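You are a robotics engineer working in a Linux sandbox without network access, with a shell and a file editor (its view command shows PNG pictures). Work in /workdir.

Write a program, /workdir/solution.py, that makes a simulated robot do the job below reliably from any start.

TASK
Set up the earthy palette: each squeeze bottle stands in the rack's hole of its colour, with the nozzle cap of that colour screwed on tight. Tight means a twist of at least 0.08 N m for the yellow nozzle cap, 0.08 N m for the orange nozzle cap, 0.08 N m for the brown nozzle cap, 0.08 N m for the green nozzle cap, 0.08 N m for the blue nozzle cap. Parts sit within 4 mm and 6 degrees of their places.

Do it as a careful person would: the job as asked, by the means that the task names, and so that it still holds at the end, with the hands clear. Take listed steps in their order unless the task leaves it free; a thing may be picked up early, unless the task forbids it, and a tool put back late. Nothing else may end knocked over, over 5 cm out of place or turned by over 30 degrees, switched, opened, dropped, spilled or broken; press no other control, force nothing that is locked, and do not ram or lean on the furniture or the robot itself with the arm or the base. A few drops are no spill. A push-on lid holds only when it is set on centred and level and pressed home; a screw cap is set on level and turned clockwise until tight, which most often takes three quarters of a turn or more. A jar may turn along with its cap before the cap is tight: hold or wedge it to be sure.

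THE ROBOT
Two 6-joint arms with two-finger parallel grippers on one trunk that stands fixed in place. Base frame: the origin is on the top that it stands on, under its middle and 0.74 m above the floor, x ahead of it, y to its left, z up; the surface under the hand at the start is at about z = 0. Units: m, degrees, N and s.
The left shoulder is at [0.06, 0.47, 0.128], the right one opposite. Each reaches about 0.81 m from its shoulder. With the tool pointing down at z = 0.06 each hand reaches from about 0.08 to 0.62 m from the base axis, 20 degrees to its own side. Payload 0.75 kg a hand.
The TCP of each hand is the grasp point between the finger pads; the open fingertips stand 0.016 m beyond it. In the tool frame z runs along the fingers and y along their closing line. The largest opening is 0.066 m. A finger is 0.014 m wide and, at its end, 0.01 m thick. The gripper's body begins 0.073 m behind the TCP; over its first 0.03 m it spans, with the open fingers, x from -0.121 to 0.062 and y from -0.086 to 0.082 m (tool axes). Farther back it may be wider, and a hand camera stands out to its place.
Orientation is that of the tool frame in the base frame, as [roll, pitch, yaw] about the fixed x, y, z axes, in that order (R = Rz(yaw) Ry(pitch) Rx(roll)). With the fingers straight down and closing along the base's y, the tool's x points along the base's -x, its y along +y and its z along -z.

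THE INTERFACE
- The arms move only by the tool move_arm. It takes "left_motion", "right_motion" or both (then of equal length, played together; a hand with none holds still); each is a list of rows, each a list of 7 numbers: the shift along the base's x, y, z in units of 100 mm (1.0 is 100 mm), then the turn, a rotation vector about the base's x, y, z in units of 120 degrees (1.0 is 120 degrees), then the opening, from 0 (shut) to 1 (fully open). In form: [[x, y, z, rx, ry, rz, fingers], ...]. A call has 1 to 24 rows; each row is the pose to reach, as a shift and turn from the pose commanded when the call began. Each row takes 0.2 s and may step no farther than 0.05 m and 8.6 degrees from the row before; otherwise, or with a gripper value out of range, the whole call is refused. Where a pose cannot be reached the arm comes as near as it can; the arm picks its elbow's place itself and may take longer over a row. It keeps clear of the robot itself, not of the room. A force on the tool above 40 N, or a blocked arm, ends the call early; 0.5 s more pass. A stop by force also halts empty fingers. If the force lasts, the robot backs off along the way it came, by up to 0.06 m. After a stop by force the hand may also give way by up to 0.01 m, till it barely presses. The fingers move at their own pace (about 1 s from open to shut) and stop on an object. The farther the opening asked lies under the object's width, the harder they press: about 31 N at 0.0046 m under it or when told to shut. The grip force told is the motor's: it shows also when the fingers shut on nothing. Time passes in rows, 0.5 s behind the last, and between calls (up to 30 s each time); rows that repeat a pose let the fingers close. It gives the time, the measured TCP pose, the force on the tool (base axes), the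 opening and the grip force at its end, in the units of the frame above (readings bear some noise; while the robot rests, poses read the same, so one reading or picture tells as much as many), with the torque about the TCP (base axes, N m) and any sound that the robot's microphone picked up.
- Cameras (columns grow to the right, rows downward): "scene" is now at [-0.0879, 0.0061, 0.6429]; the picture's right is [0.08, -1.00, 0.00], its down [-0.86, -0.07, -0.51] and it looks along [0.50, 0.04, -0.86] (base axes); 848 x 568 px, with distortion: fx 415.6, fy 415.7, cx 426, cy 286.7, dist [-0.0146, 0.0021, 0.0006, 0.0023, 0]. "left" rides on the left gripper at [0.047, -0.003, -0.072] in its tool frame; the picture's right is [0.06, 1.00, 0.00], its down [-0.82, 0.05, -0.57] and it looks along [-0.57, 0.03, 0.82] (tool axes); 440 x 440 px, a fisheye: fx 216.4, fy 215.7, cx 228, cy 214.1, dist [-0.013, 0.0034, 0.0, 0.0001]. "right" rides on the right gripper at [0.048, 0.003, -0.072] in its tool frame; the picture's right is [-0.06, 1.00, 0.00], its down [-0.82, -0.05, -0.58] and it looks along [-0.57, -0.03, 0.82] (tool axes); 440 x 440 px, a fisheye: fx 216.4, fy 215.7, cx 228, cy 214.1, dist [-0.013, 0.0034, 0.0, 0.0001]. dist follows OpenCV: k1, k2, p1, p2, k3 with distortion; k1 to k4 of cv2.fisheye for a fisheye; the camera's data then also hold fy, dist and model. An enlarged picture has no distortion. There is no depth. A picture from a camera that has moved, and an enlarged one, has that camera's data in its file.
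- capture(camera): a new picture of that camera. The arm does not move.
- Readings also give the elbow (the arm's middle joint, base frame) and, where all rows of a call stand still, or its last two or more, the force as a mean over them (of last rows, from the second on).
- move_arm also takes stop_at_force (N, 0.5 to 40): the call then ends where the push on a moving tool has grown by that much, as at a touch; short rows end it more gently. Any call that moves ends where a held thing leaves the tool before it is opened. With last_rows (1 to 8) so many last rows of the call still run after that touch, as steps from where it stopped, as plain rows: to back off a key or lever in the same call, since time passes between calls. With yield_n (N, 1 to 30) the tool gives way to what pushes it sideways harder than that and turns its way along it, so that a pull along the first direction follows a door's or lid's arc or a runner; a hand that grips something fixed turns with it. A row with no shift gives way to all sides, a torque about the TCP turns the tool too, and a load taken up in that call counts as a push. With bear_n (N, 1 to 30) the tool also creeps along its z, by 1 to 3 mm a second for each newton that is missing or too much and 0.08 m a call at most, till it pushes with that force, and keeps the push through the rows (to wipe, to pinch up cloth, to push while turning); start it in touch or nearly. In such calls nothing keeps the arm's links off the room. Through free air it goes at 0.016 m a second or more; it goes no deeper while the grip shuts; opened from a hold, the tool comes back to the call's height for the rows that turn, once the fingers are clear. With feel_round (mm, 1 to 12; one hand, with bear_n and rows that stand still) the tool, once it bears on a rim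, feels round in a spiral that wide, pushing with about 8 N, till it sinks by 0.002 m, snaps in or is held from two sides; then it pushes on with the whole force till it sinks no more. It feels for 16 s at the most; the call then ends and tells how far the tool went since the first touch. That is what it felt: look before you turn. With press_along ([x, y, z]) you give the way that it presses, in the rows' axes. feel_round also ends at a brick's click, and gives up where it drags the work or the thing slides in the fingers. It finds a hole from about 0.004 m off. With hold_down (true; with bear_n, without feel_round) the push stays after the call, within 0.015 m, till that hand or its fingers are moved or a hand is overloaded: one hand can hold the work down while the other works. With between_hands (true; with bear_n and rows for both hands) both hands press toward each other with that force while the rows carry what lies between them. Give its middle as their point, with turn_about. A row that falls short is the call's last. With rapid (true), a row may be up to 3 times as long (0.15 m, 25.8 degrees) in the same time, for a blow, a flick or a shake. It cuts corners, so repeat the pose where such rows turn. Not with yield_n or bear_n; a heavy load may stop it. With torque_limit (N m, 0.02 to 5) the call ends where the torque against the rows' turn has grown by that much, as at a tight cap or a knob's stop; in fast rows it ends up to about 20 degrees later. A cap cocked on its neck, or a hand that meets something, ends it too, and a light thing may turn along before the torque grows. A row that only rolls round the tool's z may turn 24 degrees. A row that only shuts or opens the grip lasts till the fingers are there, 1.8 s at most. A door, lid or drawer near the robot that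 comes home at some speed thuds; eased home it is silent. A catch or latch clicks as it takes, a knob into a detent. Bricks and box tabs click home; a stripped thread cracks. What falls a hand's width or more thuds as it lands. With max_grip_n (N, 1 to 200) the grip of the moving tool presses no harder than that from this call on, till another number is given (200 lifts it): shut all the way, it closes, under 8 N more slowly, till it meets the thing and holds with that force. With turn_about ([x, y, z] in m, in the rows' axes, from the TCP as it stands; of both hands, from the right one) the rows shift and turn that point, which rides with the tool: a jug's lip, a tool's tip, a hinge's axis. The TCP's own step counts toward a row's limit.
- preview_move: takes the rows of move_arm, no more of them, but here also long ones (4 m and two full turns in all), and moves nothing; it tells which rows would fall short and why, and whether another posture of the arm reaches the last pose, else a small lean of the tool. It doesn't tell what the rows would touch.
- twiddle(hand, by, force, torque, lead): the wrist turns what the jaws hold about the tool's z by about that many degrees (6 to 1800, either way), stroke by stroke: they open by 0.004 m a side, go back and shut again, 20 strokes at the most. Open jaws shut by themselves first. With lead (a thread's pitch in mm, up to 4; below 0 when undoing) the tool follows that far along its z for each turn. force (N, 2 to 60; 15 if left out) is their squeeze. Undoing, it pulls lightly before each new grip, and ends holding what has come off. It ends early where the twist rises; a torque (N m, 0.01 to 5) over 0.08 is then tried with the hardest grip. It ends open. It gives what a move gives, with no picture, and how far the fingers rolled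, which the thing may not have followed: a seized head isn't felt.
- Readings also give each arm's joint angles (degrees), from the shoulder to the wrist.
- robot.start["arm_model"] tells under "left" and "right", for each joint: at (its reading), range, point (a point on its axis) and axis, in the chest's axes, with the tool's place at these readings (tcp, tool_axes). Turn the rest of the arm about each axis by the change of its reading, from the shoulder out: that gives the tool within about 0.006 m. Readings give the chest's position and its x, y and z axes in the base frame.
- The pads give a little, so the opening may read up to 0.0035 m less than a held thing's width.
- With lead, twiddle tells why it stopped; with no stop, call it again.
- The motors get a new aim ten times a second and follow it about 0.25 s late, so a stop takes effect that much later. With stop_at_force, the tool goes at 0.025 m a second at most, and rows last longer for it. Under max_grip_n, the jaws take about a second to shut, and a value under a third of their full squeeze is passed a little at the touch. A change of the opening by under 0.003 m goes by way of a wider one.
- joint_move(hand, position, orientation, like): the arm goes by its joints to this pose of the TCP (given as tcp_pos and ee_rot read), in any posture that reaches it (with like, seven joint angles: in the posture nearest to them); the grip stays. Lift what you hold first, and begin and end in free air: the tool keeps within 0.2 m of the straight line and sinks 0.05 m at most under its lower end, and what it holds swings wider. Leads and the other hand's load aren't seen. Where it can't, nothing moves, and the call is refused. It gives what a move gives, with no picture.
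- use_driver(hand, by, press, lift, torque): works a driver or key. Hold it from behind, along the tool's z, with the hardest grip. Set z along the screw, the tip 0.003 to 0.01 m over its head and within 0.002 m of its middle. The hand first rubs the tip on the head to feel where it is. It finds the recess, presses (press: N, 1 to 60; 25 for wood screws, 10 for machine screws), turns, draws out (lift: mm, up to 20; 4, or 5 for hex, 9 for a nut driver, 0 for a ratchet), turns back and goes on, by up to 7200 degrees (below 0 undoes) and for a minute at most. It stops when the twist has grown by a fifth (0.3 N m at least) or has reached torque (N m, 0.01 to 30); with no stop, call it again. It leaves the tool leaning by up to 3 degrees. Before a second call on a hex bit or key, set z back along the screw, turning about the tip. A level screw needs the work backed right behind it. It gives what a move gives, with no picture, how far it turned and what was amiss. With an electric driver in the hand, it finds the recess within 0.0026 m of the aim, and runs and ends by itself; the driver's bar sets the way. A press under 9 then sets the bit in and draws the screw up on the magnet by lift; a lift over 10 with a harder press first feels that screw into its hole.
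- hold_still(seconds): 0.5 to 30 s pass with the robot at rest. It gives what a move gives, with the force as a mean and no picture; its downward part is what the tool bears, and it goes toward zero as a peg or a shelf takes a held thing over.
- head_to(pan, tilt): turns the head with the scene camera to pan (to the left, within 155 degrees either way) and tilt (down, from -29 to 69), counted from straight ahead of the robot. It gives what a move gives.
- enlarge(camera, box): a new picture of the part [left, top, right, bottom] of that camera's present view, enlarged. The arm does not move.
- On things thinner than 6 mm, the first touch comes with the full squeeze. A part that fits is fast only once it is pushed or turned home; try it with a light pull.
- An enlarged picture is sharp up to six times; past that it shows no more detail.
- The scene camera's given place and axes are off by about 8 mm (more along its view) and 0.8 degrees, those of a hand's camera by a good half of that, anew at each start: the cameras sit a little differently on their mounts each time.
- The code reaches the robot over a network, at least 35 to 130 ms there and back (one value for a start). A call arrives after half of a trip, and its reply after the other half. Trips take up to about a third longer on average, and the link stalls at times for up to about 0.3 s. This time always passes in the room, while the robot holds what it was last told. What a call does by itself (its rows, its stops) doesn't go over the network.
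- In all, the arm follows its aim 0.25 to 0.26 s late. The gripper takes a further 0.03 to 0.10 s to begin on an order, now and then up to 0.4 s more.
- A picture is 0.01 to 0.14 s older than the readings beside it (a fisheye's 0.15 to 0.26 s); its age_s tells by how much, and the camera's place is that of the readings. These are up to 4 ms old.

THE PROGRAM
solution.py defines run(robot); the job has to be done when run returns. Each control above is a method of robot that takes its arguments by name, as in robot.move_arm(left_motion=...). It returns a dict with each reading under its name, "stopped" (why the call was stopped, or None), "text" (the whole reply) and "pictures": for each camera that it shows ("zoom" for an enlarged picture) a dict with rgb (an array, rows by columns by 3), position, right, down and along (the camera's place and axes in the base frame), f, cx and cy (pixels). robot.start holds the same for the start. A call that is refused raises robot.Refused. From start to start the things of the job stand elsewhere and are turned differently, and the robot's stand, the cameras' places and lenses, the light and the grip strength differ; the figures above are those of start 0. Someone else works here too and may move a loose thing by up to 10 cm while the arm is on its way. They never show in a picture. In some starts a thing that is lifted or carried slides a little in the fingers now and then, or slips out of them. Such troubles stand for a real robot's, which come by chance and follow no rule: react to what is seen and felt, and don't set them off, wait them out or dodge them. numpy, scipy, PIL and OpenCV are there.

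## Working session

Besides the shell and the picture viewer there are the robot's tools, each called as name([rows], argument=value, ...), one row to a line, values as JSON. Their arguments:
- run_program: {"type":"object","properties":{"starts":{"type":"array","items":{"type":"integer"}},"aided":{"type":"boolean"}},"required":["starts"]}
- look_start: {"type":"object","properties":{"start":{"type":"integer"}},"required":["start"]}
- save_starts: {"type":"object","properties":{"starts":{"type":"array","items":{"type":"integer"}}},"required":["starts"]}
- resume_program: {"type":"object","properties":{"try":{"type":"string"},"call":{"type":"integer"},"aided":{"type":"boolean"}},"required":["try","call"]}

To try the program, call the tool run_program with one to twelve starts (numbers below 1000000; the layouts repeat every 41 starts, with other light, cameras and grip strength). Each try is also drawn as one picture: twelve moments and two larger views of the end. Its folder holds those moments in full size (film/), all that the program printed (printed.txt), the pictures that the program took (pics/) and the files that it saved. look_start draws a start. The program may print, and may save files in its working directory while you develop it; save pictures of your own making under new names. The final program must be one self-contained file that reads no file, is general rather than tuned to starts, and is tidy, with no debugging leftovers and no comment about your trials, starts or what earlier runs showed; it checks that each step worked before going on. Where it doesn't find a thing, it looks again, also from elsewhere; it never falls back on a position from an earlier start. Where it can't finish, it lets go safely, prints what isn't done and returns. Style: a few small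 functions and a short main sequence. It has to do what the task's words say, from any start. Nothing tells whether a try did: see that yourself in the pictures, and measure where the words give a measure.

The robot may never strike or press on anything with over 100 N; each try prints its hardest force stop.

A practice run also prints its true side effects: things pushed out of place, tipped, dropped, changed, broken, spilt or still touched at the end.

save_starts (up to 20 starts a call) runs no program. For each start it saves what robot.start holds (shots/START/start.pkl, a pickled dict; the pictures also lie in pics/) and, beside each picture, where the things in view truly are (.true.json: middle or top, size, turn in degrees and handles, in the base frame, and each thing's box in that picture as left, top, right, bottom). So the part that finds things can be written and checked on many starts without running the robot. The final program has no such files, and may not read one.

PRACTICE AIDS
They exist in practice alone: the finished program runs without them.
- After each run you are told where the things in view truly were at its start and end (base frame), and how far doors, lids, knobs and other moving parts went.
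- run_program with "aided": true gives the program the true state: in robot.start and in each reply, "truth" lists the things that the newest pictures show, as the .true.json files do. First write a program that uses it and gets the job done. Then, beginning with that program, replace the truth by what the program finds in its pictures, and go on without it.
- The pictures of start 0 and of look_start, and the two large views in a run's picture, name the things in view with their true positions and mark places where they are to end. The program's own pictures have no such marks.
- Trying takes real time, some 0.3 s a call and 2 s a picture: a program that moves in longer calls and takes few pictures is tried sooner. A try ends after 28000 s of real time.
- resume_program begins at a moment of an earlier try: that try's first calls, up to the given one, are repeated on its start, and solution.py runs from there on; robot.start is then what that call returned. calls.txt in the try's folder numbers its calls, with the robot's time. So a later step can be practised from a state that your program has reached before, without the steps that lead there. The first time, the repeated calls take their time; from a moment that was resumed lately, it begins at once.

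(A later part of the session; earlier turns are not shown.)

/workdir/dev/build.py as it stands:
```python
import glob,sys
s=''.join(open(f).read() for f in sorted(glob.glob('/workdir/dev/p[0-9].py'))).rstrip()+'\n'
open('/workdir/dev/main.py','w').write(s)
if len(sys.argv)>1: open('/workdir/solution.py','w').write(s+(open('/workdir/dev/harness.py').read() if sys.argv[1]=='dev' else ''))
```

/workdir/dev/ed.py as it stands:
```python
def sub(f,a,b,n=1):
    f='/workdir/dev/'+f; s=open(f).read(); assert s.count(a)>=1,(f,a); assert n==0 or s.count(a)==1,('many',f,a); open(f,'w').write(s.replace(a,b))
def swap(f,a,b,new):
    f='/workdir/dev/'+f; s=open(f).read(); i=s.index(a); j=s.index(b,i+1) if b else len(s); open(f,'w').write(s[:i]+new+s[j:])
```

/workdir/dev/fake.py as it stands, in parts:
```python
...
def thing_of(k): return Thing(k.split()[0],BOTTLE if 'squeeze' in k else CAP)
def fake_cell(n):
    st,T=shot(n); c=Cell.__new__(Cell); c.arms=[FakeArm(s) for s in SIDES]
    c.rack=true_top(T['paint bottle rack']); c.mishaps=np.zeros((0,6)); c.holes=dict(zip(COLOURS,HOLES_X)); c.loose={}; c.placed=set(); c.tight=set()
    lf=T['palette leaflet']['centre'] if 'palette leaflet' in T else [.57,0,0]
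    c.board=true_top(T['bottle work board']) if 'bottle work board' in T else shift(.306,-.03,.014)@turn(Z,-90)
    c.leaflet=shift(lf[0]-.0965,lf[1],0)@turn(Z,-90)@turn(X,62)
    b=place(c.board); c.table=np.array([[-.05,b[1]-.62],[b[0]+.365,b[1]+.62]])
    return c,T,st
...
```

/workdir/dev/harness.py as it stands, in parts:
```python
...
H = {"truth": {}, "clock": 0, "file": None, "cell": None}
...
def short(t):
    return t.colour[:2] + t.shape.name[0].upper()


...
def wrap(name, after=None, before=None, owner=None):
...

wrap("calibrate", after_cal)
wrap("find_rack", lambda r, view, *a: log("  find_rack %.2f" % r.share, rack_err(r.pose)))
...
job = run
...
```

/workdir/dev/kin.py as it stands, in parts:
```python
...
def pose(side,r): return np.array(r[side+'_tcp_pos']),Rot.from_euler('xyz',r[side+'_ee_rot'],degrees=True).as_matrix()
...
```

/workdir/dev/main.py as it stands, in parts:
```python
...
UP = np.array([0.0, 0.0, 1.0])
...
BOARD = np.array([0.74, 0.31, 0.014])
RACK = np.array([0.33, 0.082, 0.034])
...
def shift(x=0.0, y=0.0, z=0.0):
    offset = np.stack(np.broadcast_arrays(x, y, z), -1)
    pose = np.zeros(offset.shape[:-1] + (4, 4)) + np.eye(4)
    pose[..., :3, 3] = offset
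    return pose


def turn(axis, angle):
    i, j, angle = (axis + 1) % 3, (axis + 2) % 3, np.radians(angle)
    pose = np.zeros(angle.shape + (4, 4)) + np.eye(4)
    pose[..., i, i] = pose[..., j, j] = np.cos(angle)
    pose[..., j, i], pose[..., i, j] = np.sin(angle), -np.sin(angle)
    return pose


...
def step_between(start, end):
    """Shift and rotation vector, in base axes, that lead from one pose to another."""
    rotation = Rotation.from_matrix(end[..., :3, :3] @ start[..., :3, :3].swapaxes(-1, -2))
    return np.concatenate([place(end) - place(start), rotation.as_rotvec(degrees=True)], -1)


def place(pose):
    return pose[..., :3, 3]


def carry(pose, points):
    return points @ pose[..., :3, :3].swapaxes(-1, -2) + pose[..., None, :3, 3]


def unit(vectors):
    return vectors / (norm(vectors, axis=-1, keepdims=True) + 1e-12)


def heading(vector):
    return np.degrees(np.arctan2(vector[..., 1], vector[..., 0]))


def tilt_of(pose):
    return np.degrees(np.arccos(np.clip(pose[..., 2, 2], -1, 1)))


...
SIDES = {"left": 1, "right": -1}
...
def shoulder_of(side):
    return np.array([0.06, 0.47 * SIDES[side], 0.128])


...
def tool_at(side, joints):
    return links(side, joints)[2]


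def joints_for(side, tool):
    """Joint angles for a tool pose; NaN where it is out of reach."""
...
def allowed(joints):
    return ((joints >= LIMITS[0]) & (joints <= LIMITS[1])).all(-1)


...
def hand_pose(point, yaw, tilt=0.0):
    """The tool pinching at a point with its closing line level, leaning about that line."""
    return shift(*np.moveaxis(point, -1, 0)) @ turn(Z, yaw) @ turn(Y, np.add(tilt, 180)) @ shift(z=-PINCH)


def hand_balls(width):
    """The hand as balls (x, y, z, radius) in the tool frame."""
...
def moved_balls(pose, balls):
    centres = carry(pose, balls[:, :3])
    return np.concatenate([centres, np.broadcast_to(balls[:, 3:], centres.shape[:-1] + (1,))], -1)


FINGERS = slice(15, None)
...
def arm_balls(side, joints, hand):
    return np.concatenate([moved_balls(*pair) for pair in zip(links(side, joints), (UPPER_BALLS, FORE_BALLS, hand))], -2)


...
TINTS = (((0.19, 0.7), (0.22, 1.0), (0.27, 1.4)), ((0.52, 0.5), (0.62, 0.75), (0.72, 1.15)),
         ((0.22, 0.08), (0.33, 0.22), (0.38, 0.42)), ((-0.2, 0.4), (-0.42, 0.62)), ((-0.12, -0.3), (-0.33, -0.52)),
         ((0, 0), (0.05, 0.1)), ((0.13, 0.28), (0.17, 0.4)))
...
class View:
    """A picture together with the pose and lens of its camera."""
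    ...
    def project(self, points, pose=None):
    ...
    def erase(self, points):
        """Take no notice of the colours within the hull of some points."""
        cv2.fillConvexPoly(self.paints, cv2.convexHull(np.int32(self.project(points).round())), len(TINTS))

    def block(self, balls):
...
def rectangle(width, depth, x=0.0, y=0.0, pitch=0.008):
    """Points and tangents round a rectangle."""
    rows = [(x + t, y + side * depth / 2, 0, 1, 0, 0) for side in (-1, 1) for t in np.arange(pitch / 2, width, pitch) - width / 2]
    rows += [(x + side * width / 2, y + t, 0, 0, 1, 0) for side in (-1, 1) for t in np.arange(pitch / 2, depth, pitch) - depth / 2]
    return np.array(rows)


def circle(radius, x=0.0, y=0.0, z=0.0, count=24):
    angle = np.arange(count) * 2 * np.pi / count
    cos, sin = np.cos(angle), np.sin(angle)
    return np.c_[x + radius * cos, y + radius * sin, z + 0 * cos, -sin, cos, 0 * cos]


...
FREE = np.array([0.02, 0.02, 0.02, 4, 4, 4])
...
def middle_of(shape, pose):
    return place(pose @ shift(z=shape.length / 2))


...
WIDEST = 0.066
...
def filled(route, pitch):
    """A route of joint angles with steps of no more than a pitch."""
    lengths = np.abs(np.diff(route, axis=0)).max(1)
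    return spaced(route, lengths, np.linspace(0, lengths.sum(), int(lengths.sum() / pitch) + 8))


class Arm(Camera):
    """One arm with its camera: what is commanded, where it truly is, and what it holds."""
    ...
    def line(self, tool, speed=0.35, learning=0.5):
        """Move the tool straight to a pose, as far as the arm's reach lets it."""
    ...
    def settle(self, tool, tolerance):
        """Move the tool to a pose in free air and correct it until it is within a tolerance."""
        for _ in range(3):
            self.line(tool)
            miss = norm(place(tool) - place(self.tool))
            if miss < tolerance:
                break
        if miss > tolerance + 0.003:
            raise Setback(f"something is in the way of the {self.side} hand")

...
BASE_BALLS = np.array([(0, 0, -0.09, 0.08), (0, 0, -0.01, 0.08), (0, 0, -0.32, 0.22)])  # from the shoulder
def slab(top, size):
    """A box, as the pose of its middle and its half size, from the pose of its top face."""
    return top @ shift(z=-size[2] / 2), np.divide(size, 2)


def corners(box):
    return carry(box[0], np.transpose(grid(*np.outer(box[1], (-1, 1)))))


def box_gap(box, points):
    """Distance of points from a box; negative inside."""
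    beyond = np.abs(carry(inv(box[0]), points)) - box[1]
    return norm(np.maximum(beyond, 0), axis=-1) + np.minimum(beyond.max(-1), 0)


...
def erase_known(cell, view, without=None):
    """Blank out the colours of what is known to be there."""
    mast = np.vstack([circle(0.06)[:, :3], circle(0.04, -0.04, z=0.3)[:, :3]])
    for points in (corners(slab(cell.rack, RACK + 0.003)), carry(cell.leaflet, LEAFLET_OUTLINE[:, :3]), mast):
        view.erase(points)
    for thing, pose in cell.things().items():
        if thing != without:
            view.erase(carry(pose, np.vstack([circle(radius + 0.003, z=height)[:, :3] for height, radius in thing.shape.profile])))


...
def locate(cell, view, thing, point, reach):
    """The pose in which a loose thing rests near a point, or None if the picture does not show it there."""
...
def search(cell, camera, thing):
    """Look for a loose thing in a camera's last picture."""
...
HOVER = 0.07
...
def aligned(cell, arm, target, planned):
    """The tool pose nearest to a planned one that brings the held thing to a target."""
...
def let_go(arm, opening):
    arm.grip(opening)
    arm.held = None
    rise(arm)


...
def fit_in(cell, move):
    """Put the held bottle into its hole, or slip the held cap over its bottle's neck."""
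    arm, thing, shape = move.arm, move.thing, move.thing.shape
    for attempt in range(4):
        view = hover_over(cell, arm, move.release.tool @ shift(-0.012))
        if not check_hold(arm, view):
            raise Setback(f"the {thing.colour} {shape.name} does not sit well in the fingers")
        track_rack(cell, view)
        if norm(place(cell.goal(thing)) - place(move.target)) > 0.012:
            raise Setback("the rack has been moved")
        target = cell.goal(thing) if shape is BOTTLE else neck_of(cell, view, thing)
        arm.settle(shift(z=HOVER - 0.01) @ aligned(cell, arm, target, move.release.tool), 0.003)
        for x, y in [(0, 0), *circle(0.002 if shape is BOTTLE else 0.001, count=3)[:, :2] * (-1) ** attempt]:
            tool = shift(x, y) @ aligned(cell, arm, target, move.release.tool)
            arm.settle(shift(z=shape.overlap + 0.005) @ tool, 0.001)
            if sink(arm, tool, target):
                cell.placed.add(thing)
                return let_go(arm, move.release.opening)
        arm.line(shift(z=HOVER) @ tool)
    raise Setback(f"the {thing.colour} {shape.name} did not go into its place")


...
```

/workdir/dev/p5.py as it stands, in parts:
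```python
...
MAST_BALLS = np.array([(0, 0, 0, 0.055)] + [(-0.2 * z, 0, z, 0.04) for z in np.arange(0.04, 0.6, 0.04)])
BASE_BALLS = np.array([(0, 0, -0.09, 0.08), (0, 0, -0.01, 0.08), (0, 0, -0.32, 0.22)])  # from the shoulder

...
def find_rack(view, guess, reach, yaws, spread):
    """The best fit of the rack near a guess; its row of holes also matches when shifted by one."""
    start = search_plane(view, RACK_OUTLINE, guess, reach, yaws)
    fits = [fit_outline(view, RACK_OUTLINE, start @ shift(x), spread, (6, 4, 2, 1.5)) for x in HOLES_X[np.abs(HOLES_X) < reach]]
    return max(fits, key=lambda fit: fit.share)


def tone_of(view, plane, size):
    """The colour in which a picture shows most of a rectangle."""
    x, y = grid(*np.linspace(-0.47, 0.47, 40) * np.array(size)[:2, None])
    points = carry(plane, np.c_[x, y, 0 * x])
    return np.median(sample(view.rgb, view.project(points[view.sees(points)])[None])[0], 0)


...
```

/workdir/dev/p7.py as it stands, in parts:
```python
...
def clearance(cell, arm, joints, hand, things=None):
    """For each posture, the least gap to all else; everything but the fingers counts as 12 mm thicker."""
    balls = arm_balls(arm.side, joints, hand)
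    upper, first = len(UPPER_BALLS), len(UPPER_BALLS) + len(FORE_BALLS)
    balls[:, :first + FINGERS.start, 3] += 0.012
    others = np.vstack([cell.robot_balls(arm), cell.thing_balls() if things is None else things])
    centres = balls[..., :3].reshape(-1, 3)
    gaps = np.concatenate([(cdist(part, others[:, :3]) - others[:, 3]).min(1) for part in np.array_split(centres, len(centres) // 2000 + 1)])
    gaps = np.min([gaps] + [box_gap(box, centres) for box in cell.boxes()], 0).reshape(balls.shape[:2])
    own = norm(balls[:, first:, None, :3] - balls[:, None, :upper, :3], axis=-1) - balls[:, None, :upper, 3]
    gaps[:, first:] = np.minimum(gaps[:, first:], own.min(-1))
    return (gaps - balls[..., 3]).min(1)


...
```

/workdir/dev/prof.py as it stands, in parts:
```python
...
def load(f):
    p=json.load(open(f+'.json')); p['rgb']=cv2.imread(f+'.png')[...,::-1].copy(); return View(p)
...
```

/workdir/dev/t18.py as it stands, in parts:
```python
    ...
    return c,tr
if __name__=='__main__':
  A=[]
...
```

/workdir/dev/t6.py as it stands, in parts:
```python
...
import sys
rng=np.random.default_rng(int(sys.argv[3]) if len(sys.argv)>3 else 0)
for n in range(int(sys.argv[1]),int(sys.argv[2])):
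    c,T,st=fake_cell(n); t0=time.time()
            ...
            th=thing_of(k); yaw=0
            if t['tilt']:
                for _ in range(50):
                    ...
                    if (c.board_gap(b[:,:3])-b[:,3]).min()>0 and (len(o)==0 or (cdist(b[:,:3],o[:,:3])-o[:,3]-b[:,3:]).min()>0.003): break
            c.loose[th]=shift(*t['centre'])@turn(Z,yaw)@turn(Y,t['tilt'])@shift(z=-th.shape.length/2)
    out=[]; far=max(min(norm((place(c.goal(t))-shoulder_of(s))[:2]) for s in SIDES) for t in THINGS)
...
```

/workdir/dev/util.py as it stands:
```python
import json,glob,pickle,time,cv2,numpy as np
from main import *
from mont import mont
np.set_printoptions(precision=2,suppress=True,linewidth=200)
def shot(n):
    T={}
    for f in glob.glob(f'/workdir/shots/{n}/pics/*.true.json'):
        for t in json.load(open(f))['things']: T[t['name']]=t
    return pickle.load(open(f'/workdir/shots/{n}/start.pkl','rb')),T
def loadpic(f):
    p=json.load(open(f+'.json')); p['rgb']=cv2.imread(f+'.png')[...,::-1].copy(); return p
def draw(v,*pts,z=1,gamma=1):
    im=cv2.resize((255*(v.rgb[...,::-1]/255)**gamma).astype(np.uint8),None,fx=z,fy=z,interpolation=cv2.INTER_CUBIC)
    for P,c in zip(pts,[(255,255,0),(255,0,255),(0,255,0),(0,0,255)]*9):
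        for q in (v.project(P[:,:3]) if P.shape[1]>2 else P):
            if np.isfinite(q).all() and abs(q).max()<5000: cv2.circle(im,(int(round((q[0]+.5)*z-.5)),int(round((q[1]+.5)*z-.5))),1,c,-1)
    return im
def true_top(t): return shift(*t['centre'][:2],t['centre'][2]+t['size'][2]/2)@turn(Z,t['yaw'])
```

View /workdir/pics/a.png

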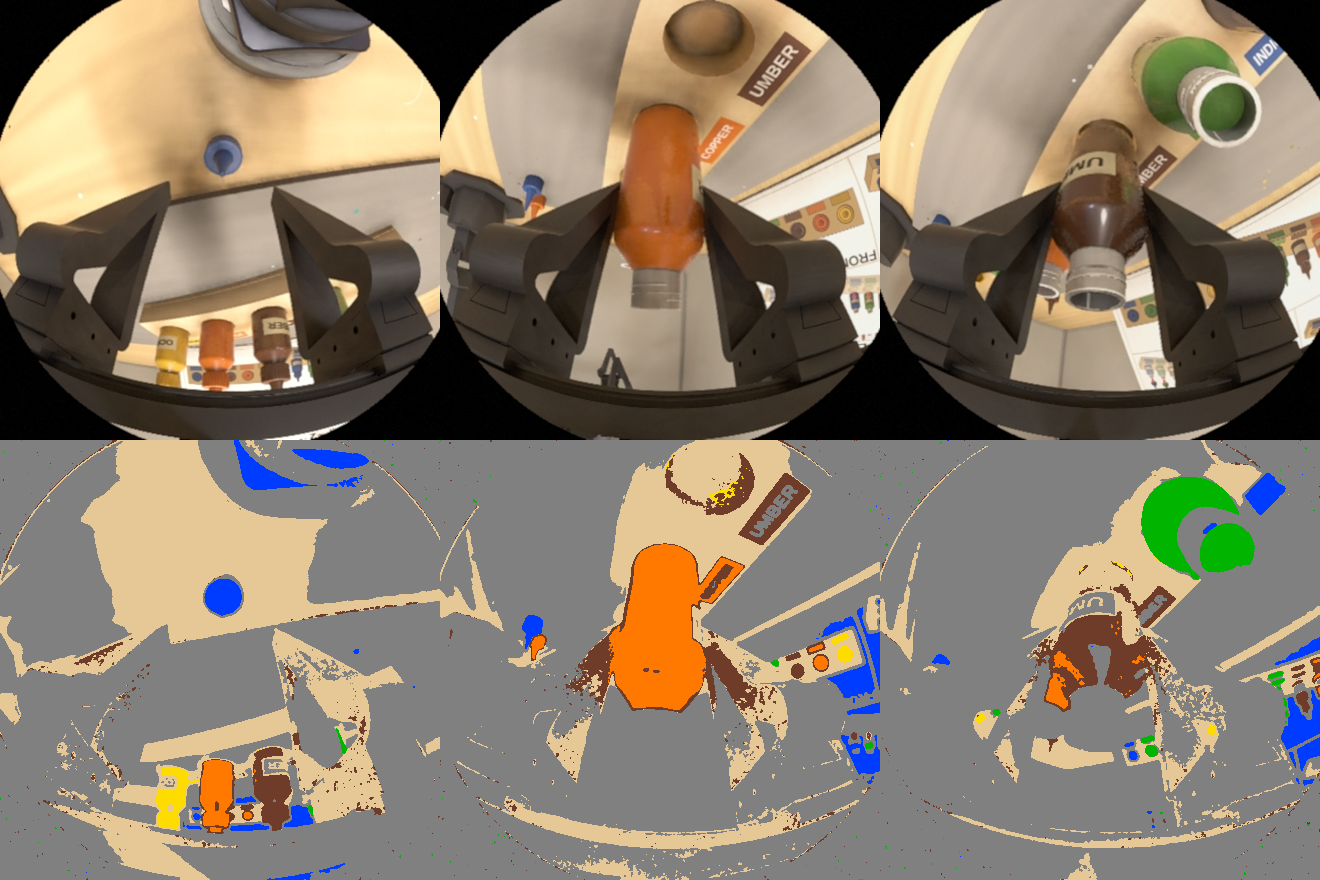

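```bash
cd /workdir/dev; python - <<'EOF'
from ed import *
sub('p2.py','''        cv2.fillConvexPoly(self.paints, cv2.convexHull(np.int32(self.project(points).round())), len(TINTS))
''','''        points = points[unit(points - place(self.pose)) @ self.pose[:3, 2] > 0.3]
        if len(points):
            cv2.fillConvexPoly(self.paints, cv2.convexHull(np.int32(self.project(points).round())), len(TINTS))
''')
sub('p6.py','''    for points in (corners(slab(cell.rack, RACK + 0.003)), carry(cell.leaflet''','''    rack = carry(cell.rack @ shift(z=np.array([0, -RACK[2]])), rectangle(*RACK[:2] + 0.003)[:, :3]).reshape(-1, 3)
    for points in (rack, carry(cell.leaflet''')
sub('p8.py','''        arm.settle(shift(z=HOVER - 0.01) @ aligned(cell, arm, target, move.release.tool), 0.003)
''','''        arm.settle(shift(z=HOVER - 0.01) @ aligned(cell, arm, target, move.release.tool), 0.003)
''')
sub('p8.py','''                return let_go(arm, move.release.opening)
        arm.line(shift(z=HOVER) @ tool)
''','''                return let_go(arm, move.release.opening)
            arm.line(shift(z=shape.overlap + 0.018) @ tool, learning=0.0)
''')
sub('p4.py','''        for _ in range(3):
            self.line(tool)''','''        for _ in range(4):
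            self.line(tool)''')
sub('harness.py','''wrap("calibrate", after_cal)''','''def on_glide(r, arm, commands, speed):
    import sys
    up = sys._getframe(2).f_locals
    if "route" in up:
        pickle.dump(dict(side=arm.side, t=H["clock"], route=up["route"], lag=up["lag"], learning=up["learning"], sag=arm.sag.copy(), command=arm.command, reading=arm.reading, held=arm.held and short(arm.held)), H["moves"])
        H["moves"].flush()


wrap("glide", on_glide, owner=Arm)
wrap("calibrate", after_cal)''')
sub('harness.py','''    try:
        job(Spy''','''    H["moves"] = open("moves.bin", "wb")
    try:
        job(Spy''')
EOF
python build.py; OMP_NUM_THREADS=1 python bench.py 032_start4 | head -5
cat main.py > ../solution.py; cat >> ../solution.py <<'EOF'


import re, pickle
def run(robot):
    rng = np.random.default_rng(1); out = []; texts = {}
    arms = [Arm(robot, s) for s in SIDES]; t0 = time.time()
    while len(out) < 900 and time.time() - t0 < 480:
        arm = arms[len(out) % 4 == 3]; side = arm.side
        r, a = rng.uniform(0.08, 0.27), rng.uniform(-125, 40) * SIDES[side]
        p = shoulder_of(side) * [1, 1, 0] + r * turn(Z, a)[:3, 0] + UP * rng.uniform(0.01, 0.08)
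        tool = hand_pose(p, rng.uniform(0, 360), rng.uniform(-62, 62))
        tools = shift(z=np.array([0.16, 0.08, 0]))@tool; q = joints_for(side, tools)
        if not allowed(q).all() or np.abs(np.diff(q, axis=0)).max() > 50: continue
        B = arm_balls(side, q, hand_balls(.05))[:, 9:]; base = moved_balls(shift(*shoulder_of(side)), BASE_BALLS)
        g = (norm(B[:, :, None, :3] - base[:, :3], axis=-1) - base[:, 3] - B[:, :, None, 3]).min((1, 2))
        if not -0.03 < g[2] < 0.05: continue
        path = filled(np.array([arm.command, q[0]]), 60)[1:]
        st = step_between(tool_at(side, arm.command), np.concatenate([tool_at(side, path), tools[1:]]))
        rows = np.c_[st * np.repeat([10, 1 / 120], 3), np.full(len(st), .05 / WIDEST)]
        try: txt = robot.preview_move(**{side + "_motion": rows.tolist()})["text"]
        except Exception as e: txt = "ERR " + str(e)
        out.append((side, tool, len(rows), txt))
    pickle.dump(out, open("prev.pkl", "wb")); print(len(out))
EOF
```

```text
ok 34 [0.5  0.54 0.63 0.76 0.88 0.92]
none 1 [0. 0. 0. 0. 0. 0.]
ok 032_start4/v031 yeB H 0.50 2
0.79 s each
```

run_program(starts=[15], aided=true)

```text
start 15: the program ran to its end; ended at 60 s after 902 calls; force stops 0; side effects: none; picture: runs/033_start15/film.png
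truly, at the start (base frame, m): paint bottle rack middle [0.294, -0.021, 0.031], turned -91.0 degrees; yellow squeeze bottle middle [0.344, 0.29, 0.065], turned -134.0 degrees; orange squeeze bottle middle [0.153, 0.223, 0.065], turned -176.0 degrees; brown squeeze bottle middle [0.406, 0.087, 0.065], turned -61.0 degrees; green squeeze bottle middle [0.197, 0.4, 0.051], turned 36.0 degrees; blue squeeze bottle middle [0.161, 0.131, 0.065], turned -8.0 degrees; yellow nozzle cap middle [0.439, -0.037, 0.037], turned 60.0 degrees; orange nozzle cap middle [0.316, -0.312, 0.037], turned -153.0 degrees; brown nozzle cap middle [0.428, -0.215, 0.037], turned 148.0 degrees; green nozzle cap middle [0.162, -0.204, 0.037], turned 66.0 degrees; blue nozzle cap middle [0.212, -0.359, 0.037], turned 37.0 degrees; bottle work board middle [0.301, -0.021, 0.007], turned -91.0 degrees; palette leaflet middle [0.577, -0.002, 0.133], turned -90.0 degrees
truly, at the end (base frame, m): paint bottle rack middle [0.294, -0.021, 0.031], turned -91.0 degrees; yellow squeeze bottle middle [0.344, 0.29, 0.065], turned -134.0 degrees; orange squeeze bottle middle [0.153, 0.223, 0.065], turned -176.0 degrees; brown squeeze bottle middle [0.406, 0.087, 0.065], turned -61.0 degrees; green squeeze bottle middle [0.197, 0.4, 0.051], turned 36.0 degrees; blue squeeze bottle middle [0.161, 0.131, 0.065], turned -8.0 degrees; yellow nozzle cap middle [0.439, -0.037, 0.037], turned 60.0 degrees; orange nozzle cap middle [0.316, -0.312, 0.037], turned -153.0 degrees; brown nozzle cap middle [0.428, -0.215, 0.037], turned 148.0 degrees; green nozzle cap middle [0.162, -0.204, 0.037], turned 66.0 degrees; blue nozzle cap middle [0.212, -0.359, 0.037], turned 37.0 degrees
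900
```

```bash
cd /workdir/dev; python build.py dev; python - <<'EOF'
import pickle,re,collections
D=pickle.load(open('/workdir/runs/033_start15/prev.pkl','rb'))
C=collections.Counter(re.sub(r'[-\d.]+','#',d[3])[:260] for d in D)
for k,v in C.most_common(8): print(v,repr(k))
print([d[3] for d in D if 'short' in d[3]][0])
EOF
```

```text
423 'every row is in reach'
141 "left hand would fall short: row # (row #: the arm would meet the robot's body; short by # m and # degrees; no clear posture reaches the last pose from here)"
108 "left hand would fall short: row # (row #: the arm would meet the robot's body; short by # m and # degrees; no clear posture reaches the last pose from here; it does with the tool turned by [#, #, #] degrees about the base axes)"
52 "right hand would fall short: row # (row #: the arm would meet the robot's body; short by # m and # degrees; no clear posture reaches the last pose from here)"
48 "right hand would fall short: row # (row #: the arm would meet the robot's body; short by # m and # degrees; no clear posture reaches the last pose from here; it does with the tool turned by [#, #, #] degrees about the base axes)"
26 "left hand would fall short: row #, # (row #: the arm would meet the robot's body; short by # m and # degrees; no clear posture reaches the last pose from here)"
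19 'left hand would fall short: row #, #, # (row #: joint # at its end (# is at the shoulder); short by # m and # degrees; another posture of the arm reaches the last pose)'
11 'right hand would fall short: row #, #, # (row #: joint # at its end (# is at the shoulder); short by # m and # degrees; another posture of the arm reaches the last pose)'
left hand would fall short: row 10 (row 10: the arm would meet the robot's body; short by 0.037 m and 0.0 degrees; no clear posture reaches the last pose from here; it does with the tool turned by [-26.0, 9.0, -12.0] degrees about the base axes)
```

```bash
cd /workdir/dev; cat > t19.py <<'EOF'
from fake import *
import re
D=pickle.load(open('/workdir/runs/033_start15/prev.pkl','rb')); ok=[];bd=[];bad=[]
for side,tool,n,txt in D:
    if txt.startswith('every'): ok.append((side,tool))
    else:
        m=re.search(r"short: row (\d+) \(row \d+: the arm would meet the robot's body; short by ([\d.]+) m and ([\d.]+) deg",txt)
        if m and int(m[1])==n and float(m[3])<1: bd.append((side,shift(z=float(m[2]))@tool)); bad.append((side,tool))
def balls(L): return np.array([arm_balls(s,joints_for(s,t),hand_balls(.05)) for s,t in L])-np.array([[*shoulder_of(s),0] for s,t in L])[:,None]
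def own(B): return (norm(B[:,9:,None,:3]-B[:,None,:4,:3],axis=-1)-B[:,None,:4,3]-B[:,9:,None,3]).min((1,2))
def gaps(B,base): return (norm(B[:,9:,None,:3]-base[:,:3],axis=-1)-base[:,3]-B[:,9:,None,3])
if __name__=='__main__':
    print(len(ok),len(bd)); Bo,Bb=balls(ok),balls(bd); base=BASE_BALLS
    for name,B in(('ok',Bo),('boundary',Bb)):
        g=gaps(B,base); G=g.copy(); G[:,:15]-=.012
        print(name,'base',np.percentile(G.min((1,2)),[0,1,10,50,90,99,100])*1000,'own',np.percentile(own(B),[0,1,10,50,90])*1000)
    g=gaps(Bb,base); w=g.min(2).argmin(1)
    for k in np.unique(w): print(k,hand_balls(.05)[k]*1000,(w==k).sum(),np.percentile(g.min((1,2))[w==k],[0,50,100])*1000)
    import matplotlib; matplotlib.use('Agg'); import matplotlib.pyplot as P
    f,ax=P.subplots(1,3,figsize=(18,6))
    c=Bb[np.arange(len(w)),9+w]; sg=np.array([SIDES[s] for s,t in bd]); gm=g.min((1,2))*1000
    ax[0].scatter(c[:,0],c[:,1]*sg,c=gm,cmap='jet'); ax[0].axis('equal'); s=ax[1].scatter(np.hypot(c[:,0],c[:,1])-c[:,3],c[:,2],c=gm,cmap='jet'); P.colorbar(s); ax[1].axis('equal')
    ax[2].scatter([joints_for(s,t)[0]*SIDES[s] for s,t in bd],gm,c=w,cmap='jet'); P.tight_layout(); P.savefig('/workdir/pics/a.png',dpi=80)
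EOF
python t19.py
```

```text
423 356
ok base [-39.91 -36.85 -13.8   17.57  36.14  48.59  49.92] own [105.54 122.62 136.74 160.12 178.54]
boundary base [-44.28 -39.82 -25.21  -5.78  21.83  39.78  46.18] own [ 82.09  91.33 112.15 139.23 154.82]
0 [ -88.    0. -113.   38.] 15 [-28.15  -2.98  19.99]
2 [ 50.   0. -81.  18.] 14 [-28.9   -1.62  24.84]
4 [   0.    0. -200.   45.] 1 [12.24 12.24 12.24]
5 [-18. -64. -92.  26.] 40 [-27.56   0.1   25.34]
9 [-18.  64. -92.  26.] 54 [-32.28   0.2   34.08]
10 [ 12. -64. -92.  26.] 51 [-25.54   3.14  27.72]
14 [ 12.  64. -92.  26.] 42 [-22.43   2.31  34.09]
15 [ -5. -27.  14.   2.] 1 [47.54 47.54 47.54]
17 [  5. -27.  14.   2.] 10 [-26.02   4.58  33.55]
18 [ 5. 27. 14.  2.] 6 [-4.27 34.3  40.94]
21 [  6. -28.   9.   3.] 1 [34.79 34.79 34.79]
22 [ 6. 28.  9.  3.] 2 [-17.74   9.72  37.17]
23 [ -7.5 -29.5   2.    4.5] 2 [18.12 19.65 21.18]
24 [-7.5 29.5  2.   4.5] 4 [-13.15   0.76  15.67]
25 [  7.5 -29.5   2.    4.5] 9 [-2.63  9.16 35.71]
26 [ 7.5 29.5  2.   4.5] 7 [-7.01  6.68 30.5 ]
27 [ -8. -32.  -8.   7.] 6 [-7.52 23.05 29.55]
28 [-8. 32. -8.  7.] 5 [-10.27  23.06  44.42]
29 [  8. -32.  -8.   7.] 9 [-14.16   6.7   44.12]
30 [ 8. 32. -8.  7.] 9 [-3.91 22.7  46.18]
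31 [-10. -35. -22.  10.] 7 [-10.1   10.9   24.56]
32 [-10.  35. -22.  10.] 12 [-10.58   3.18  36.38]
33 [ 10. -35. -22.  10.] 12 [-11.81   9.81  36.92]
34 [ 10.  35. -22.  10.] 18 [-15.12   0.08  36.95]
35 [-13. -38. -40.  13.] 1 [-3.98 -3.98 -3.98]
36 [-13.  38. -40.  13.] 4 [ 1.64  5.24 30.13]
37 [ 13. -38. -40.  13.] 8 [-8.81  0.04 16.79]
38 [ 13.  38. -40.  13.] 5 [-13.14   5.23  12.8 ]
42 [ 16.  39. -58.  14.] 1 [4.48 4.48 4.48]Traceback (most recent call last):
  File "/workdir/dev/t19.py", line 19, in <module>
    import matplotlib; matplotlib.use('Agg'); import matplotlib.pyplot as P
    ^^^^^^^^^^^^^^^^^
ModuleNotFoundError: No module named 'matplotlib'
```

```bash
cd /workdir/dev; sed -i '/import matplotlib/,$d' t19.py; cat >> t19.py <<'EOF'
    c=Bb[np.arange(len(w)),9+w]; sg=np.array([SIDES[s] for s,t in bd]); gm=g.min((1,2))*1000; wa=np.array([joints_for(s,t)[0]*SIDES[s] for s,t in bd])
    im=np.full((600,1500,3),255,np.uint8); col=cv2.applyColorMap(np.uint8(np.clip((gm+35)/80*255,0,255))[:,None],cv2.COLORMAP_JET)[:,0].tolist()
    for i in range(len(w)):
        cv2.circle(im,(int(150+c[i,0]*2000),int(250-c[i,1]*sg[i]*2000)),4,col[i],-1)
        cv2.circle(im,(int(500+(np.hypot(c[i,0],c[i,1])-c[i,3])*3000),int(250-c[i,2]*2000)),4,col[i],-1)
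        cv2.circle(im,(int(1350+wa[i]*2.5),int(300-gm[i]*5)),4,(0,0,255) if sg[i]>0 else (255,0,0),-1)
    cv2.circle(im,(150,250),5,(0,0,0),-1); cv2.line(im,(500,250),(900,250),(0,0,0)); cv2.line(im,(1000,300),(1500,300),(0,0,0)); cv2.line(im,(1350,0),(1350,600),(0,0,0)); cv2.line(im,(800,0),(800,600),(0,0,0))
    cv2.imwrite('/workdir/pics/a.png',im)
EOF
python t19.py >/dev/null
```

```text
(no output)
```

View /workdir/pics/a.png

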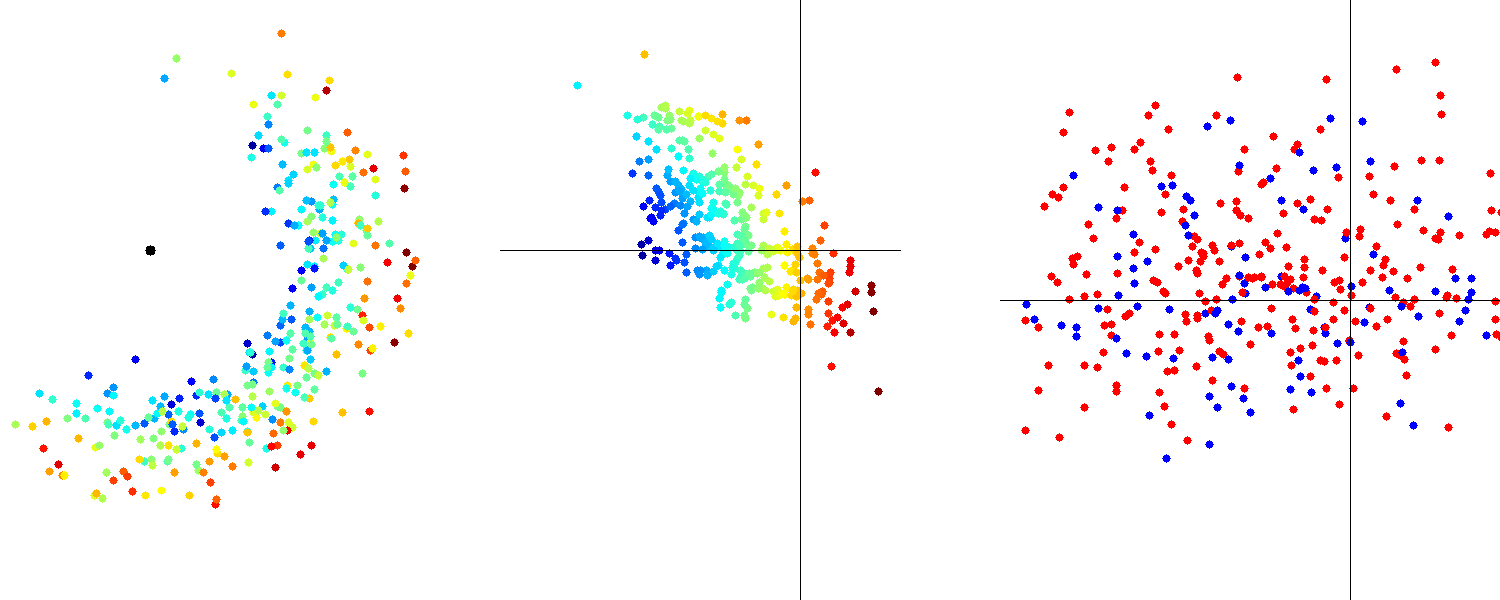

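```bash
cd /workdir/dev; cat > t20.py <<'EOF'
from t19 import *
Bo,Bb,Bx=balls(ok),balls(bd),balls(bad)
def G(B,p):
    x0,x1,hy,top,mb,mf,r,z,mc=p/1000; C=B[:,9:]; m=np.r_[mc,mc,np.full(13,mb),np.full(28,mf)]
    g=box_gap((shift((x0+x1)/2,0,top-.328),np.array([(x1-x0)/2,hy,.2])),C[...,:3])-C[...,3]-m
    h=norm(C[...,:3]-[0,0,z],axis=-1)-r-C[...,3]-m
    return np.stack([g,h],-1)
def res(p): return np.r_[G(Bb,p).min((1,2)),np.minimum(G(Bo,p).min((1,2)),0)]*1000
best=None; rng=np.random.default_rng(0)
for k in range(12):
    p=np.array([-100,100,100,80,0,0,50,0,0])+rng.normal(0,15,9)*(k>0); s=least_squares(res,p,loss='soft_l1',f_scale=3)
    if best is None or s.cost<best.cost: best=s
print(best.x,best.cost); p=best.x
print(np.percentile(G(Bb,p).min((1,2)),[0,1,10,50,90,99,100])*1000,np.percentile(G(Bo,p).min((1,2)),[0,1,5,10,50])*1000)
g=G(Bb,p); w=g.min(2).argmin(1); print(np.bincount(g.min(1).argmin(1)))
for k in np.unique(w): 
    if (w==k).sum()>4: print(k,hand_balls(.05)[k]*1000,(w==k).sum(),np.percentile(g.min((1,2))[w==k],[0,50,100])*1000)
EOF
OMP_NUM_THREADS=1 python t20.py
```

```text
[-265.8   317.11  316.41  298.63 -219.9  -204.96  272.25    1.22 -221.22] 1758.8341860152555
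[-14.39  -8.5   -4.81   1.05   3.67   8.38  12.14] [-8.54 -7.25 -4.31 -2.23 10.02]
[329  27]
0 [ -88.    0. -113.   38.] 16 [-14.06   0.51   6.48]
5 [-18. -64. -92.  26.] 6 [-2.53  0.08  5.21]
14 [ 12.  64. -92.  26.] 8 [-5.87  3.36  9.36]
19 [ -6. -28.   9.   3.] 6 [2.17 2.32 2.95]
20 [-6. 28.  9.  3.] 8 [2.14 2.73 4.16]
21 [  6. -28.   9.   3.] 16 [-14.39   2.54   4.36]
22 [ 6. 28.  9.  3.] 9 [2.23 2.77 7.01]
23 [ -7.5 -29.5   2.    4.5] 29 [0.65 1.56 3.47]
24 [-7.5 29.5  2.   4.5] 28 [0.5  1.37 6.04]
25 [  7.5 -29.5   2.    4.5] 27 [-8.57  1.39  3.66]
26 [ 7.5 29.5  2.   4.5] 23 [-4.8   2.26 11.03]
27 [ -8. -32.  -8.   7.] 13 [-2.02 -0.54  4.4 ]
28 [-8. 32. -8.  7.] 10 [-0.83  1.44  3.12]
29 [  8. -32.  -8.   7.] 7 [-0.67  0.26  2.88]
30 [ 8. 32. -8.  7.] 8 [-1.1   0.49  7.63]
31 [-10. -35. -22.  10.] 11 [-4.58 -0.63  2.86]
32 [-10.  35. -22.  10.] 9 [-2.54 -0.97  1.29]
33 [ 10. -35. -22.  10.] 9 [-4.31 -0.04  2.05]
34 [ 10.  35. -22.  10.] 11 [-5.13 -1.09  3.19]
35 [-13. -38. -40.  13.] 15 [-6.17 -1.5   9.28]
36 [-13.  38. -40.  13.] 21 [-7.94 -3.62  0.26]
37 [ 13. -38. -40.  13.] 10 [-5.42 -1.2   1.52]
38 [ 13.  38. -40.  13.] 9 [-5.81 -3.71  4.18]
39 [-16. -39. -58.  14.] 8 [-8.45 -6.5   0.85]
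40 [-16.  39. -58.  14.] 5 [-8.42 -2.14  4.32]
41 [ 16. -39. -58.  14.] 12 [-8.56 -2.24  6.12]
42 [ 16.  39. -58.  14.] 6 [-5.68 -3.45  0.17]
```

```bash
cd /workdir/dev; cat > t20.py <<'EOF'
from t19 import *
Bo,Bb,Bx=balls(ok),balls(bd),balls(bad)
def G(B,p):
    hx,top,mb,mf,r=p/1000; C=B[:,9:]; m=np.r_[np.full(15,mb),np.full(28,mf)]
    g=box_gap((shift(0,0,top-.328),np.array([hx,hx,.2])),C[...,:3])-C[...,3]-m
    h=norm(C[...,:3],axis=-1)-r-C[...,3]-np.r_[np.full(15,.012),np.zeros(28)]
    return np.stack([g,h],-1)
def res(p): return np.r_[G(Bb,p).min((1,2)),np.minimum(G(Bo,p).min((1,2)),0)]*1000
s=least_squares(res,np.array([100,80,0,12,40.]),loss='soft_l1',f_scale=3); print(s.x,s.cost)
for p in (s.x,np.array([100,79,2,17,45.]),np.array([100,82,2,16,50.]),np.array([112,92,-8,4,50.])):
    g=G(Bb,p); print(p,np.percentile(g.min((1,2)),[0,1,10,50,90,99,100])*1000,np.percentile(G(Bo,p).min((1,2)),[0,1,5,10,50])*1000,np.bincount(g.min(1).argmin(1)))
EOF
OMP_NUM_THREADS=1 python t20.py
```

```text
[ 284.59  270.51 -192.42 -182.34   41.23] 4020.714960335901
[ 284.59  270.51 -192.42 -182.34   41.23] [-18.2  -13.93  -6.39   0.89  10.19  18.2   19.47] [-16.14 -12.57  -5.71  -2.86  15.17] [341  15]
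[100.  79.   2.  17.  45.] [-30.64 -28.04 -16.22  -6.84   3.86  10.37  13.78] [-30.89 -24.8  -17.68 -12.18   9.56] [345  11]
[100.  82.   2.  16.  50.] [-29.64 -27.04 -16.36  -8.69   2.74   8.25   9.55] [-29.89 -24.53 -17.58 -12.24   8.84] [337  19]
[112.  92.  -8.   4.  50.] [-29.64 -27.04 -16.22  -8.17   0.35   9.58  11.55] [-29.89 -24.73 -18.79 -14.16   6.06] [344  12]
```

```bash
cd /workdir/dev; cat > t20.py <<'EOF'
from t19 import *
Bo,Bb,Bx=balls(ok),balls(bd),balls(bad)
def G(B,p):
    x0,x1,hy,top,mb,r=p/1000; C=B[:,9:]; m=np.r_[np.full(15,mb),np.full(28,0)]
    g=box_gap((shift((x0+x1)/2,0,top-.328),np.array([(x1-x0)/2,hy,.2])),C[...,:3])-C[...,3]-m
    h=norm(C[...,:3],axis=-1)-r-C[...,3]-np.r_[np.full(15,.012),np.zeros(28)]
    return np.stack([g,h],-1)
def res(p): return np.r_[G(Bb,p).min((1,2)),np.minimum(G(Bo,p).min((1,2)),0)]*1000
s=least_squares(res,np.array([-60,112,112,94,-12,40.]),loss='soft_l1',f_scale=3); print(s.x,s.cost)
for p in (s.x,np.array([-62,114,114,96,-12,45.])):
    g=G(Bb,p); print(p,np.percentile(g.min((1,2)),[0,1,10,50,90,99,100])*1000,np.percentile(G(Bo,p).min((1,2)),[0,1,5,10,50])*1000,np.bincount(g.min(1).argmin(1)))
EOF
OMP_NUM_THREADS=1 python t20.py
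```

```text
[-66.61 107.42 100.53  88.14  -9.76  43.  ] 4277.782552696538
[-66.61 107.42 100.53  88.14  -9.76  43.  ] [-19.36 -15.41  -6.73   0.6   10.86  18.97  20.25] [-15.33 -13.65  -7.68  -3.02  17.8 ] [334  22]
[-62. 114. 114.  96. -12.  45.] [-27.64 -24.08 -15.22  -7.25   0.63  10.37  13.78] [-27.89 -22.29 -16.82 -11.95   7.93] [348   8]
```

```bash
cd /workdir/dev; python - <<'EOF'
from ed import *
sub('p5.py','BASE_BALLS = np.array([(0, 0, -0.09, 0.08), (0, 0, -0.01, 0.08), (0, 0, -0.32, 0.22)])  # from the shoulder',
 '''BASE_BALLS = np.array([(0, 0, -0.09, 0.07), (0, 0, 0, 0.045)])  # from the shoulder
KEEP_OUT = np.array([(0.025, 0, -0.132), (0.089, 0.114, 0.1)])  # middle and half size of where an arm refuses to take its fingers''')
sub('p7.py','''    gaps[:, first:] = np.minimum(gaps[:, first:], own.min(-1))
''','''    base = (np.abs(balls[:, first:, :3] - shoulder_of(arm.side) - KEEP_OUT[0]) - KEEP_OUT[1]).max(-1)
    base[:, :FINGERS.start] += 0.025
    gaps[:, first:] = np.min([gaps[:, first:], own.min(-1), base], 0)
''')
EOF
python build.py; cat > t21.py <<'EOF'
from fake import *
import sys
# true poses of lying things from the start pictures
out={}
for n in range(30):
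    c,T,st=fake_cell(n); v=View(st['pictures']['scene']); v.grey=tone_of(v,c.board,BOARD); f=find_rack(v,c.rack,.04,range(-4,5,2),FREE); v.pose=c.rack@inv(f.pose)@v.pose
    for k,t in T.items():
        if ('squeeze' in k or 'nozzle' in k) and t['tilt']:
            th=thing_of(k); v.__dict__.pop('paints',None); P=locate(c,v,th,np.array(t['centre']),.025)
            print(n,k,t['centre'],t['tilt'],t['yaw'],None if P is None else (round(heading(P[:3,2])),round(tilt_of(P)),round(norm(middle_of(th.shape,P)-t['centre'])*1000)),flush=True)
EOF
OMP_NUM_THREADS=1 python t21.py
```

```text
0 brown squeeze bottle [0.517, 0.376, 0.02] 90 90.0 (1, 91, 2)
1 orange squeeze bottle [0.358, 0.434, 0.02] 90 0.0 (90, 91, 1)
2 blue squeeze bottle [0.56, 0.397, 0.02] 90 91.0 (2, 91, 1)
3 yellow squeeze bottle [0.59, 0.295, 0.02] 90 -90.0 (179, 90, 25)
3 orange squeeze bottle [0.291, 0.443, 0.02] 90 -3.0 (86, 90, 2)
3 green squeeze bottle [0.485, 0.446, 0.02] 90 -18.0 (71, 91, 2)
3 brown nozzle cap [0.552, -0.355, 0.014] 90 88.0 (-3, 92, 1)
4 brown squeeze bottle [0.501, 0.366, 0.02] 90 92.0 None
4 yellow nozzle cap [0.299, -0.441, 0.011] 113 25.0 (-98, 112, 3)
6 brown squeeze bottle [0.088, 0.264, 0.02] 90 92.0 (-177, 88, 2)
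6 green squeeze bottle [0.549, 0.303, 0.02] 90 89.0 (0, 91, 2)
6 yellow nozzle cap [0.076, -0.237, 0.011] 113 -152.0 (86, 113, 2)
8 yellow squeeze bottle [0.121, 0.222, 0.02] 90 -88.0 (-178, 89, 1)
8 yellow nozzle cap [0.264, -0.373, 0.011] 113 -6.0 (-92, 113, 0)
8 brown nozzle cap [0.152, -0.282, 0.011] 113 -148.0 (-175, 112, 1)
9 green squeeze bottle [0.051, 0.175, 0.02] 90 -85.0 (-174, 89, 3)
10 blue squeeze bottle [0.052, -0.111, 0.02] 90 -87.0 (-176, 90, 5)
11 yellow nozzle cap [0.571, -0.351, 0.011] 113 32.0 (5, 113, 1)
12 green squeeze bottle [0.365, 0.445, 0.02] 90 -1.0 (88, 92, 3)
13 orange squeeze bottle [0.084, 0.275, 0.02] 90 -89.0 (-178, 89, 2)
13 brown squeeze bottle [0.072, 0.13, 0.02] 90 90.0 (-180, 89, 3)
13 yellow nozzle cap [0.237, -0.418, 0.014] 90 -4.0 (-94, 91, 2)
14 yellow squeeze bottle [0.398, 0.485, 0.02] 90 179.0 (89, 91, 2)
14 blue squeeze bottle [0.27, 0.496, 0.02] 90 1.0 (90, 90, 3)
14 brown nozzle cap [0.348, -0.382, 0.011] 113 74.0 (-78, 113, 3)
14 green nozzle cap [0.412, -0.372, 0.011] 113 -164.0 (-105, 112, 2)
14 blue nozzle cap [0.311, -0.371, 0.014] 90 -1.0 (-90, 91, 3)
16 orange squeeze bottle [0.528, 0.335, 0.02] 90 -90.0 (1, 92, 3)
16 blue squeeze bottle [0.318, 0.489, 0.02] 90 -1.0 (88, 90, 3)
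17 green squeeze bottle [0.198, 0.443, 0.02] 90 -22.0 (68, 90, 4)
17 brown nozzle cap [0.105, -0.063, 0.011] 113 102.0 (163, 112, 1)
17 green nozzle cap [0.515, -0.353, 0.011] 113 -69.0 (6, 114, 2)
18 orange squeeze bottle [0.057, 0.084, 0.02] 90 -102.0 (168, 89, 3)
18 brown squeeze bottle [0.419, 0.434, 0.02] 90 171.0 (80, 91, 5)
19 blue squeeze bottle [0.55, 0.322, 0.02] 90 89.0 (0, 92, 1)
19 blue nozzle cap [0.522, -0.264, 0.011] 113 -64.0 (-7, 113, 2)
20 orange nozzle cap [0.046, -0.27, 0.011] 113 -93.0 (173, 112, 2)
21 blue squeeze bottle [0.067, 0.145, 0.02] 90 89.0 (-180, 89, 3)
22 blue squeeze bottle [0.608, 0.29, 0.02] 90 -95.0 (-4, 90, 1)
22 brown nozzle cap [0.149, -0.356, 0.011] 113 156.0 (-178, 112, 0)
23 yellow squeeze bottle [0.209, 0.491, 0.02] 90 -1.0 (88, 90, 3)
24 brown squeeze bottle [0.397, 0.46, 0.02] 90 1.0 (89, 91, 3)
24 brown nozzle cap [0.145, -0.188, 0.011] 113 -105.0 (178, 111, 3)
28 green squeeze bottle [0.467, 0.462, 0.02] 90 -175.0 (94, 91, 5)
29 green squeeze bottle [0.572, 0.448, 0.02] 90 92.0 (2, 91, 2)
```

```bash
cd /workdir/dev; OMP_NUM_THREADS=1 python t21.py > lying.txt; python - <<'EOF'
import re,pickle
D={}
for l in open('lying.txt'):
    m=re.match(r'(\d+) (.*?) \[.*?\] \S+ \S+ (.*)',l); n,k,r=int(m[1]),m[2],eval(m[3])
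    D[n,k]=0 if r is None or r[2]>10 else r[0]
pickle.dump(D,open('yaws.pkl','wb'))
EOF
python - <<'EOF'
from ed import *
swap('t6.py',"            if t['tilt']:","            c.loose[th]=","            if t['tilt']: yaw=YAWS[n,k]\n")
sub('t6.py',"rng=np.random.default_rng(int(sys.argv[3]) if len(sys.argv)>3 else 0)\nfor n in range(int(sys.argv[1]),int(sys.argv[2])):","YAWS=pickle.load(open('/workdir/dev/yaws.pkl','rb'))\nfor n in map(int,sys.argv[1:]):")
EOF
OMP_NUM_THREADS=1 python t6.py 3 6 8 13 14 17 > /tmp/a.txt & OMP_NUM_THREADS=1 python t6.py 19 22 23 24 29 2 11 > /tmp/b.txt; wait; cat /tmp/a.txt /tmp/b.txt
```

```text
3 69s far 0.537 16 yeB_>L:11 yeB_>:8 grC>:5 blC>:5 brC_>L:14 brC_>:11  
6 78s far 0.548 9 yeC_>:14 LEFT [('green', 'bottle', array([0.5, 0.3]), np.float64(0.0)), ('green', 'cap', array([0.44, 0.01]), np.float64(0.0))]
8 53s far 0.504 12 yeC_>:13 grC>:5 blC>:5 LEFT [('brown', 'cap', array([ 0.17, -0.28]), np.float64(-175.0))]
13 36s far 0.530 14 orB_:8 blB:15 brB_>L:10 yeC_>:20 orC>:5 grC>:5  
14 24s far 0.552 14 yeC>:5 brC_>:17 grC_>:13 blC_>:11  
17 91s far 0.530 12 yeC>:5 orC>:6 brC_>L:18 brC_>:13 LEFT [('green', 'bottle', array([0.18, 0.4 ]), np.float64(68.0)), ('green', 'cap', array([ 0.49, -0.36]), np.float64(6.0))]
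19 116s far 0.416 11 yeC>:5 orC>:4 brC>:4 LEFT [('blue', 'bottle', array([0.5 , 0.32]), np.float64(0.0)), ('blue', 'cap', array([ 0.5 , -0.26]), np.float64(-7.0))]
22 88s far 0.547 8 yeC>:5 orC>:9 LEFT [('blue', 'bottle', array([0.56, 0.29]), np.float64(-4.0)), ('brown', 'cap', array([ 0.17, -0.36]), np.float64(-178.0)), ('green', 'cap', array([0.44, 0.  ]), np.float64(0.0)), ('blue', 'cap', array([ 0.27, -0.45]), np.float64(0.0))]
23 73s far 0.511 11 orB:9 orC>:5 grC>:5 blC>:5 LEFT [('yellow', 'bottle', array([0.21, 0.44]), np.float64(88.0)), ('yellow', 'cap', array([0.19, 0.07]), np.float64(0.0))]
24 29s far 0.546 15 brB_>:13 blB>:4 yeC>:5 orC>:5 brC_>:15  
29 40s far 0.532 15 grB_>L:13 grB_>L:10 grB_>:8 grC>:5 blC>:5  
2 28s far 0.459 13 blB_>L:10 brC>:4 grC>:5  
11 33s far 0.547 13 orC>:9 yeC_>L:13 yeC_>:10  
```

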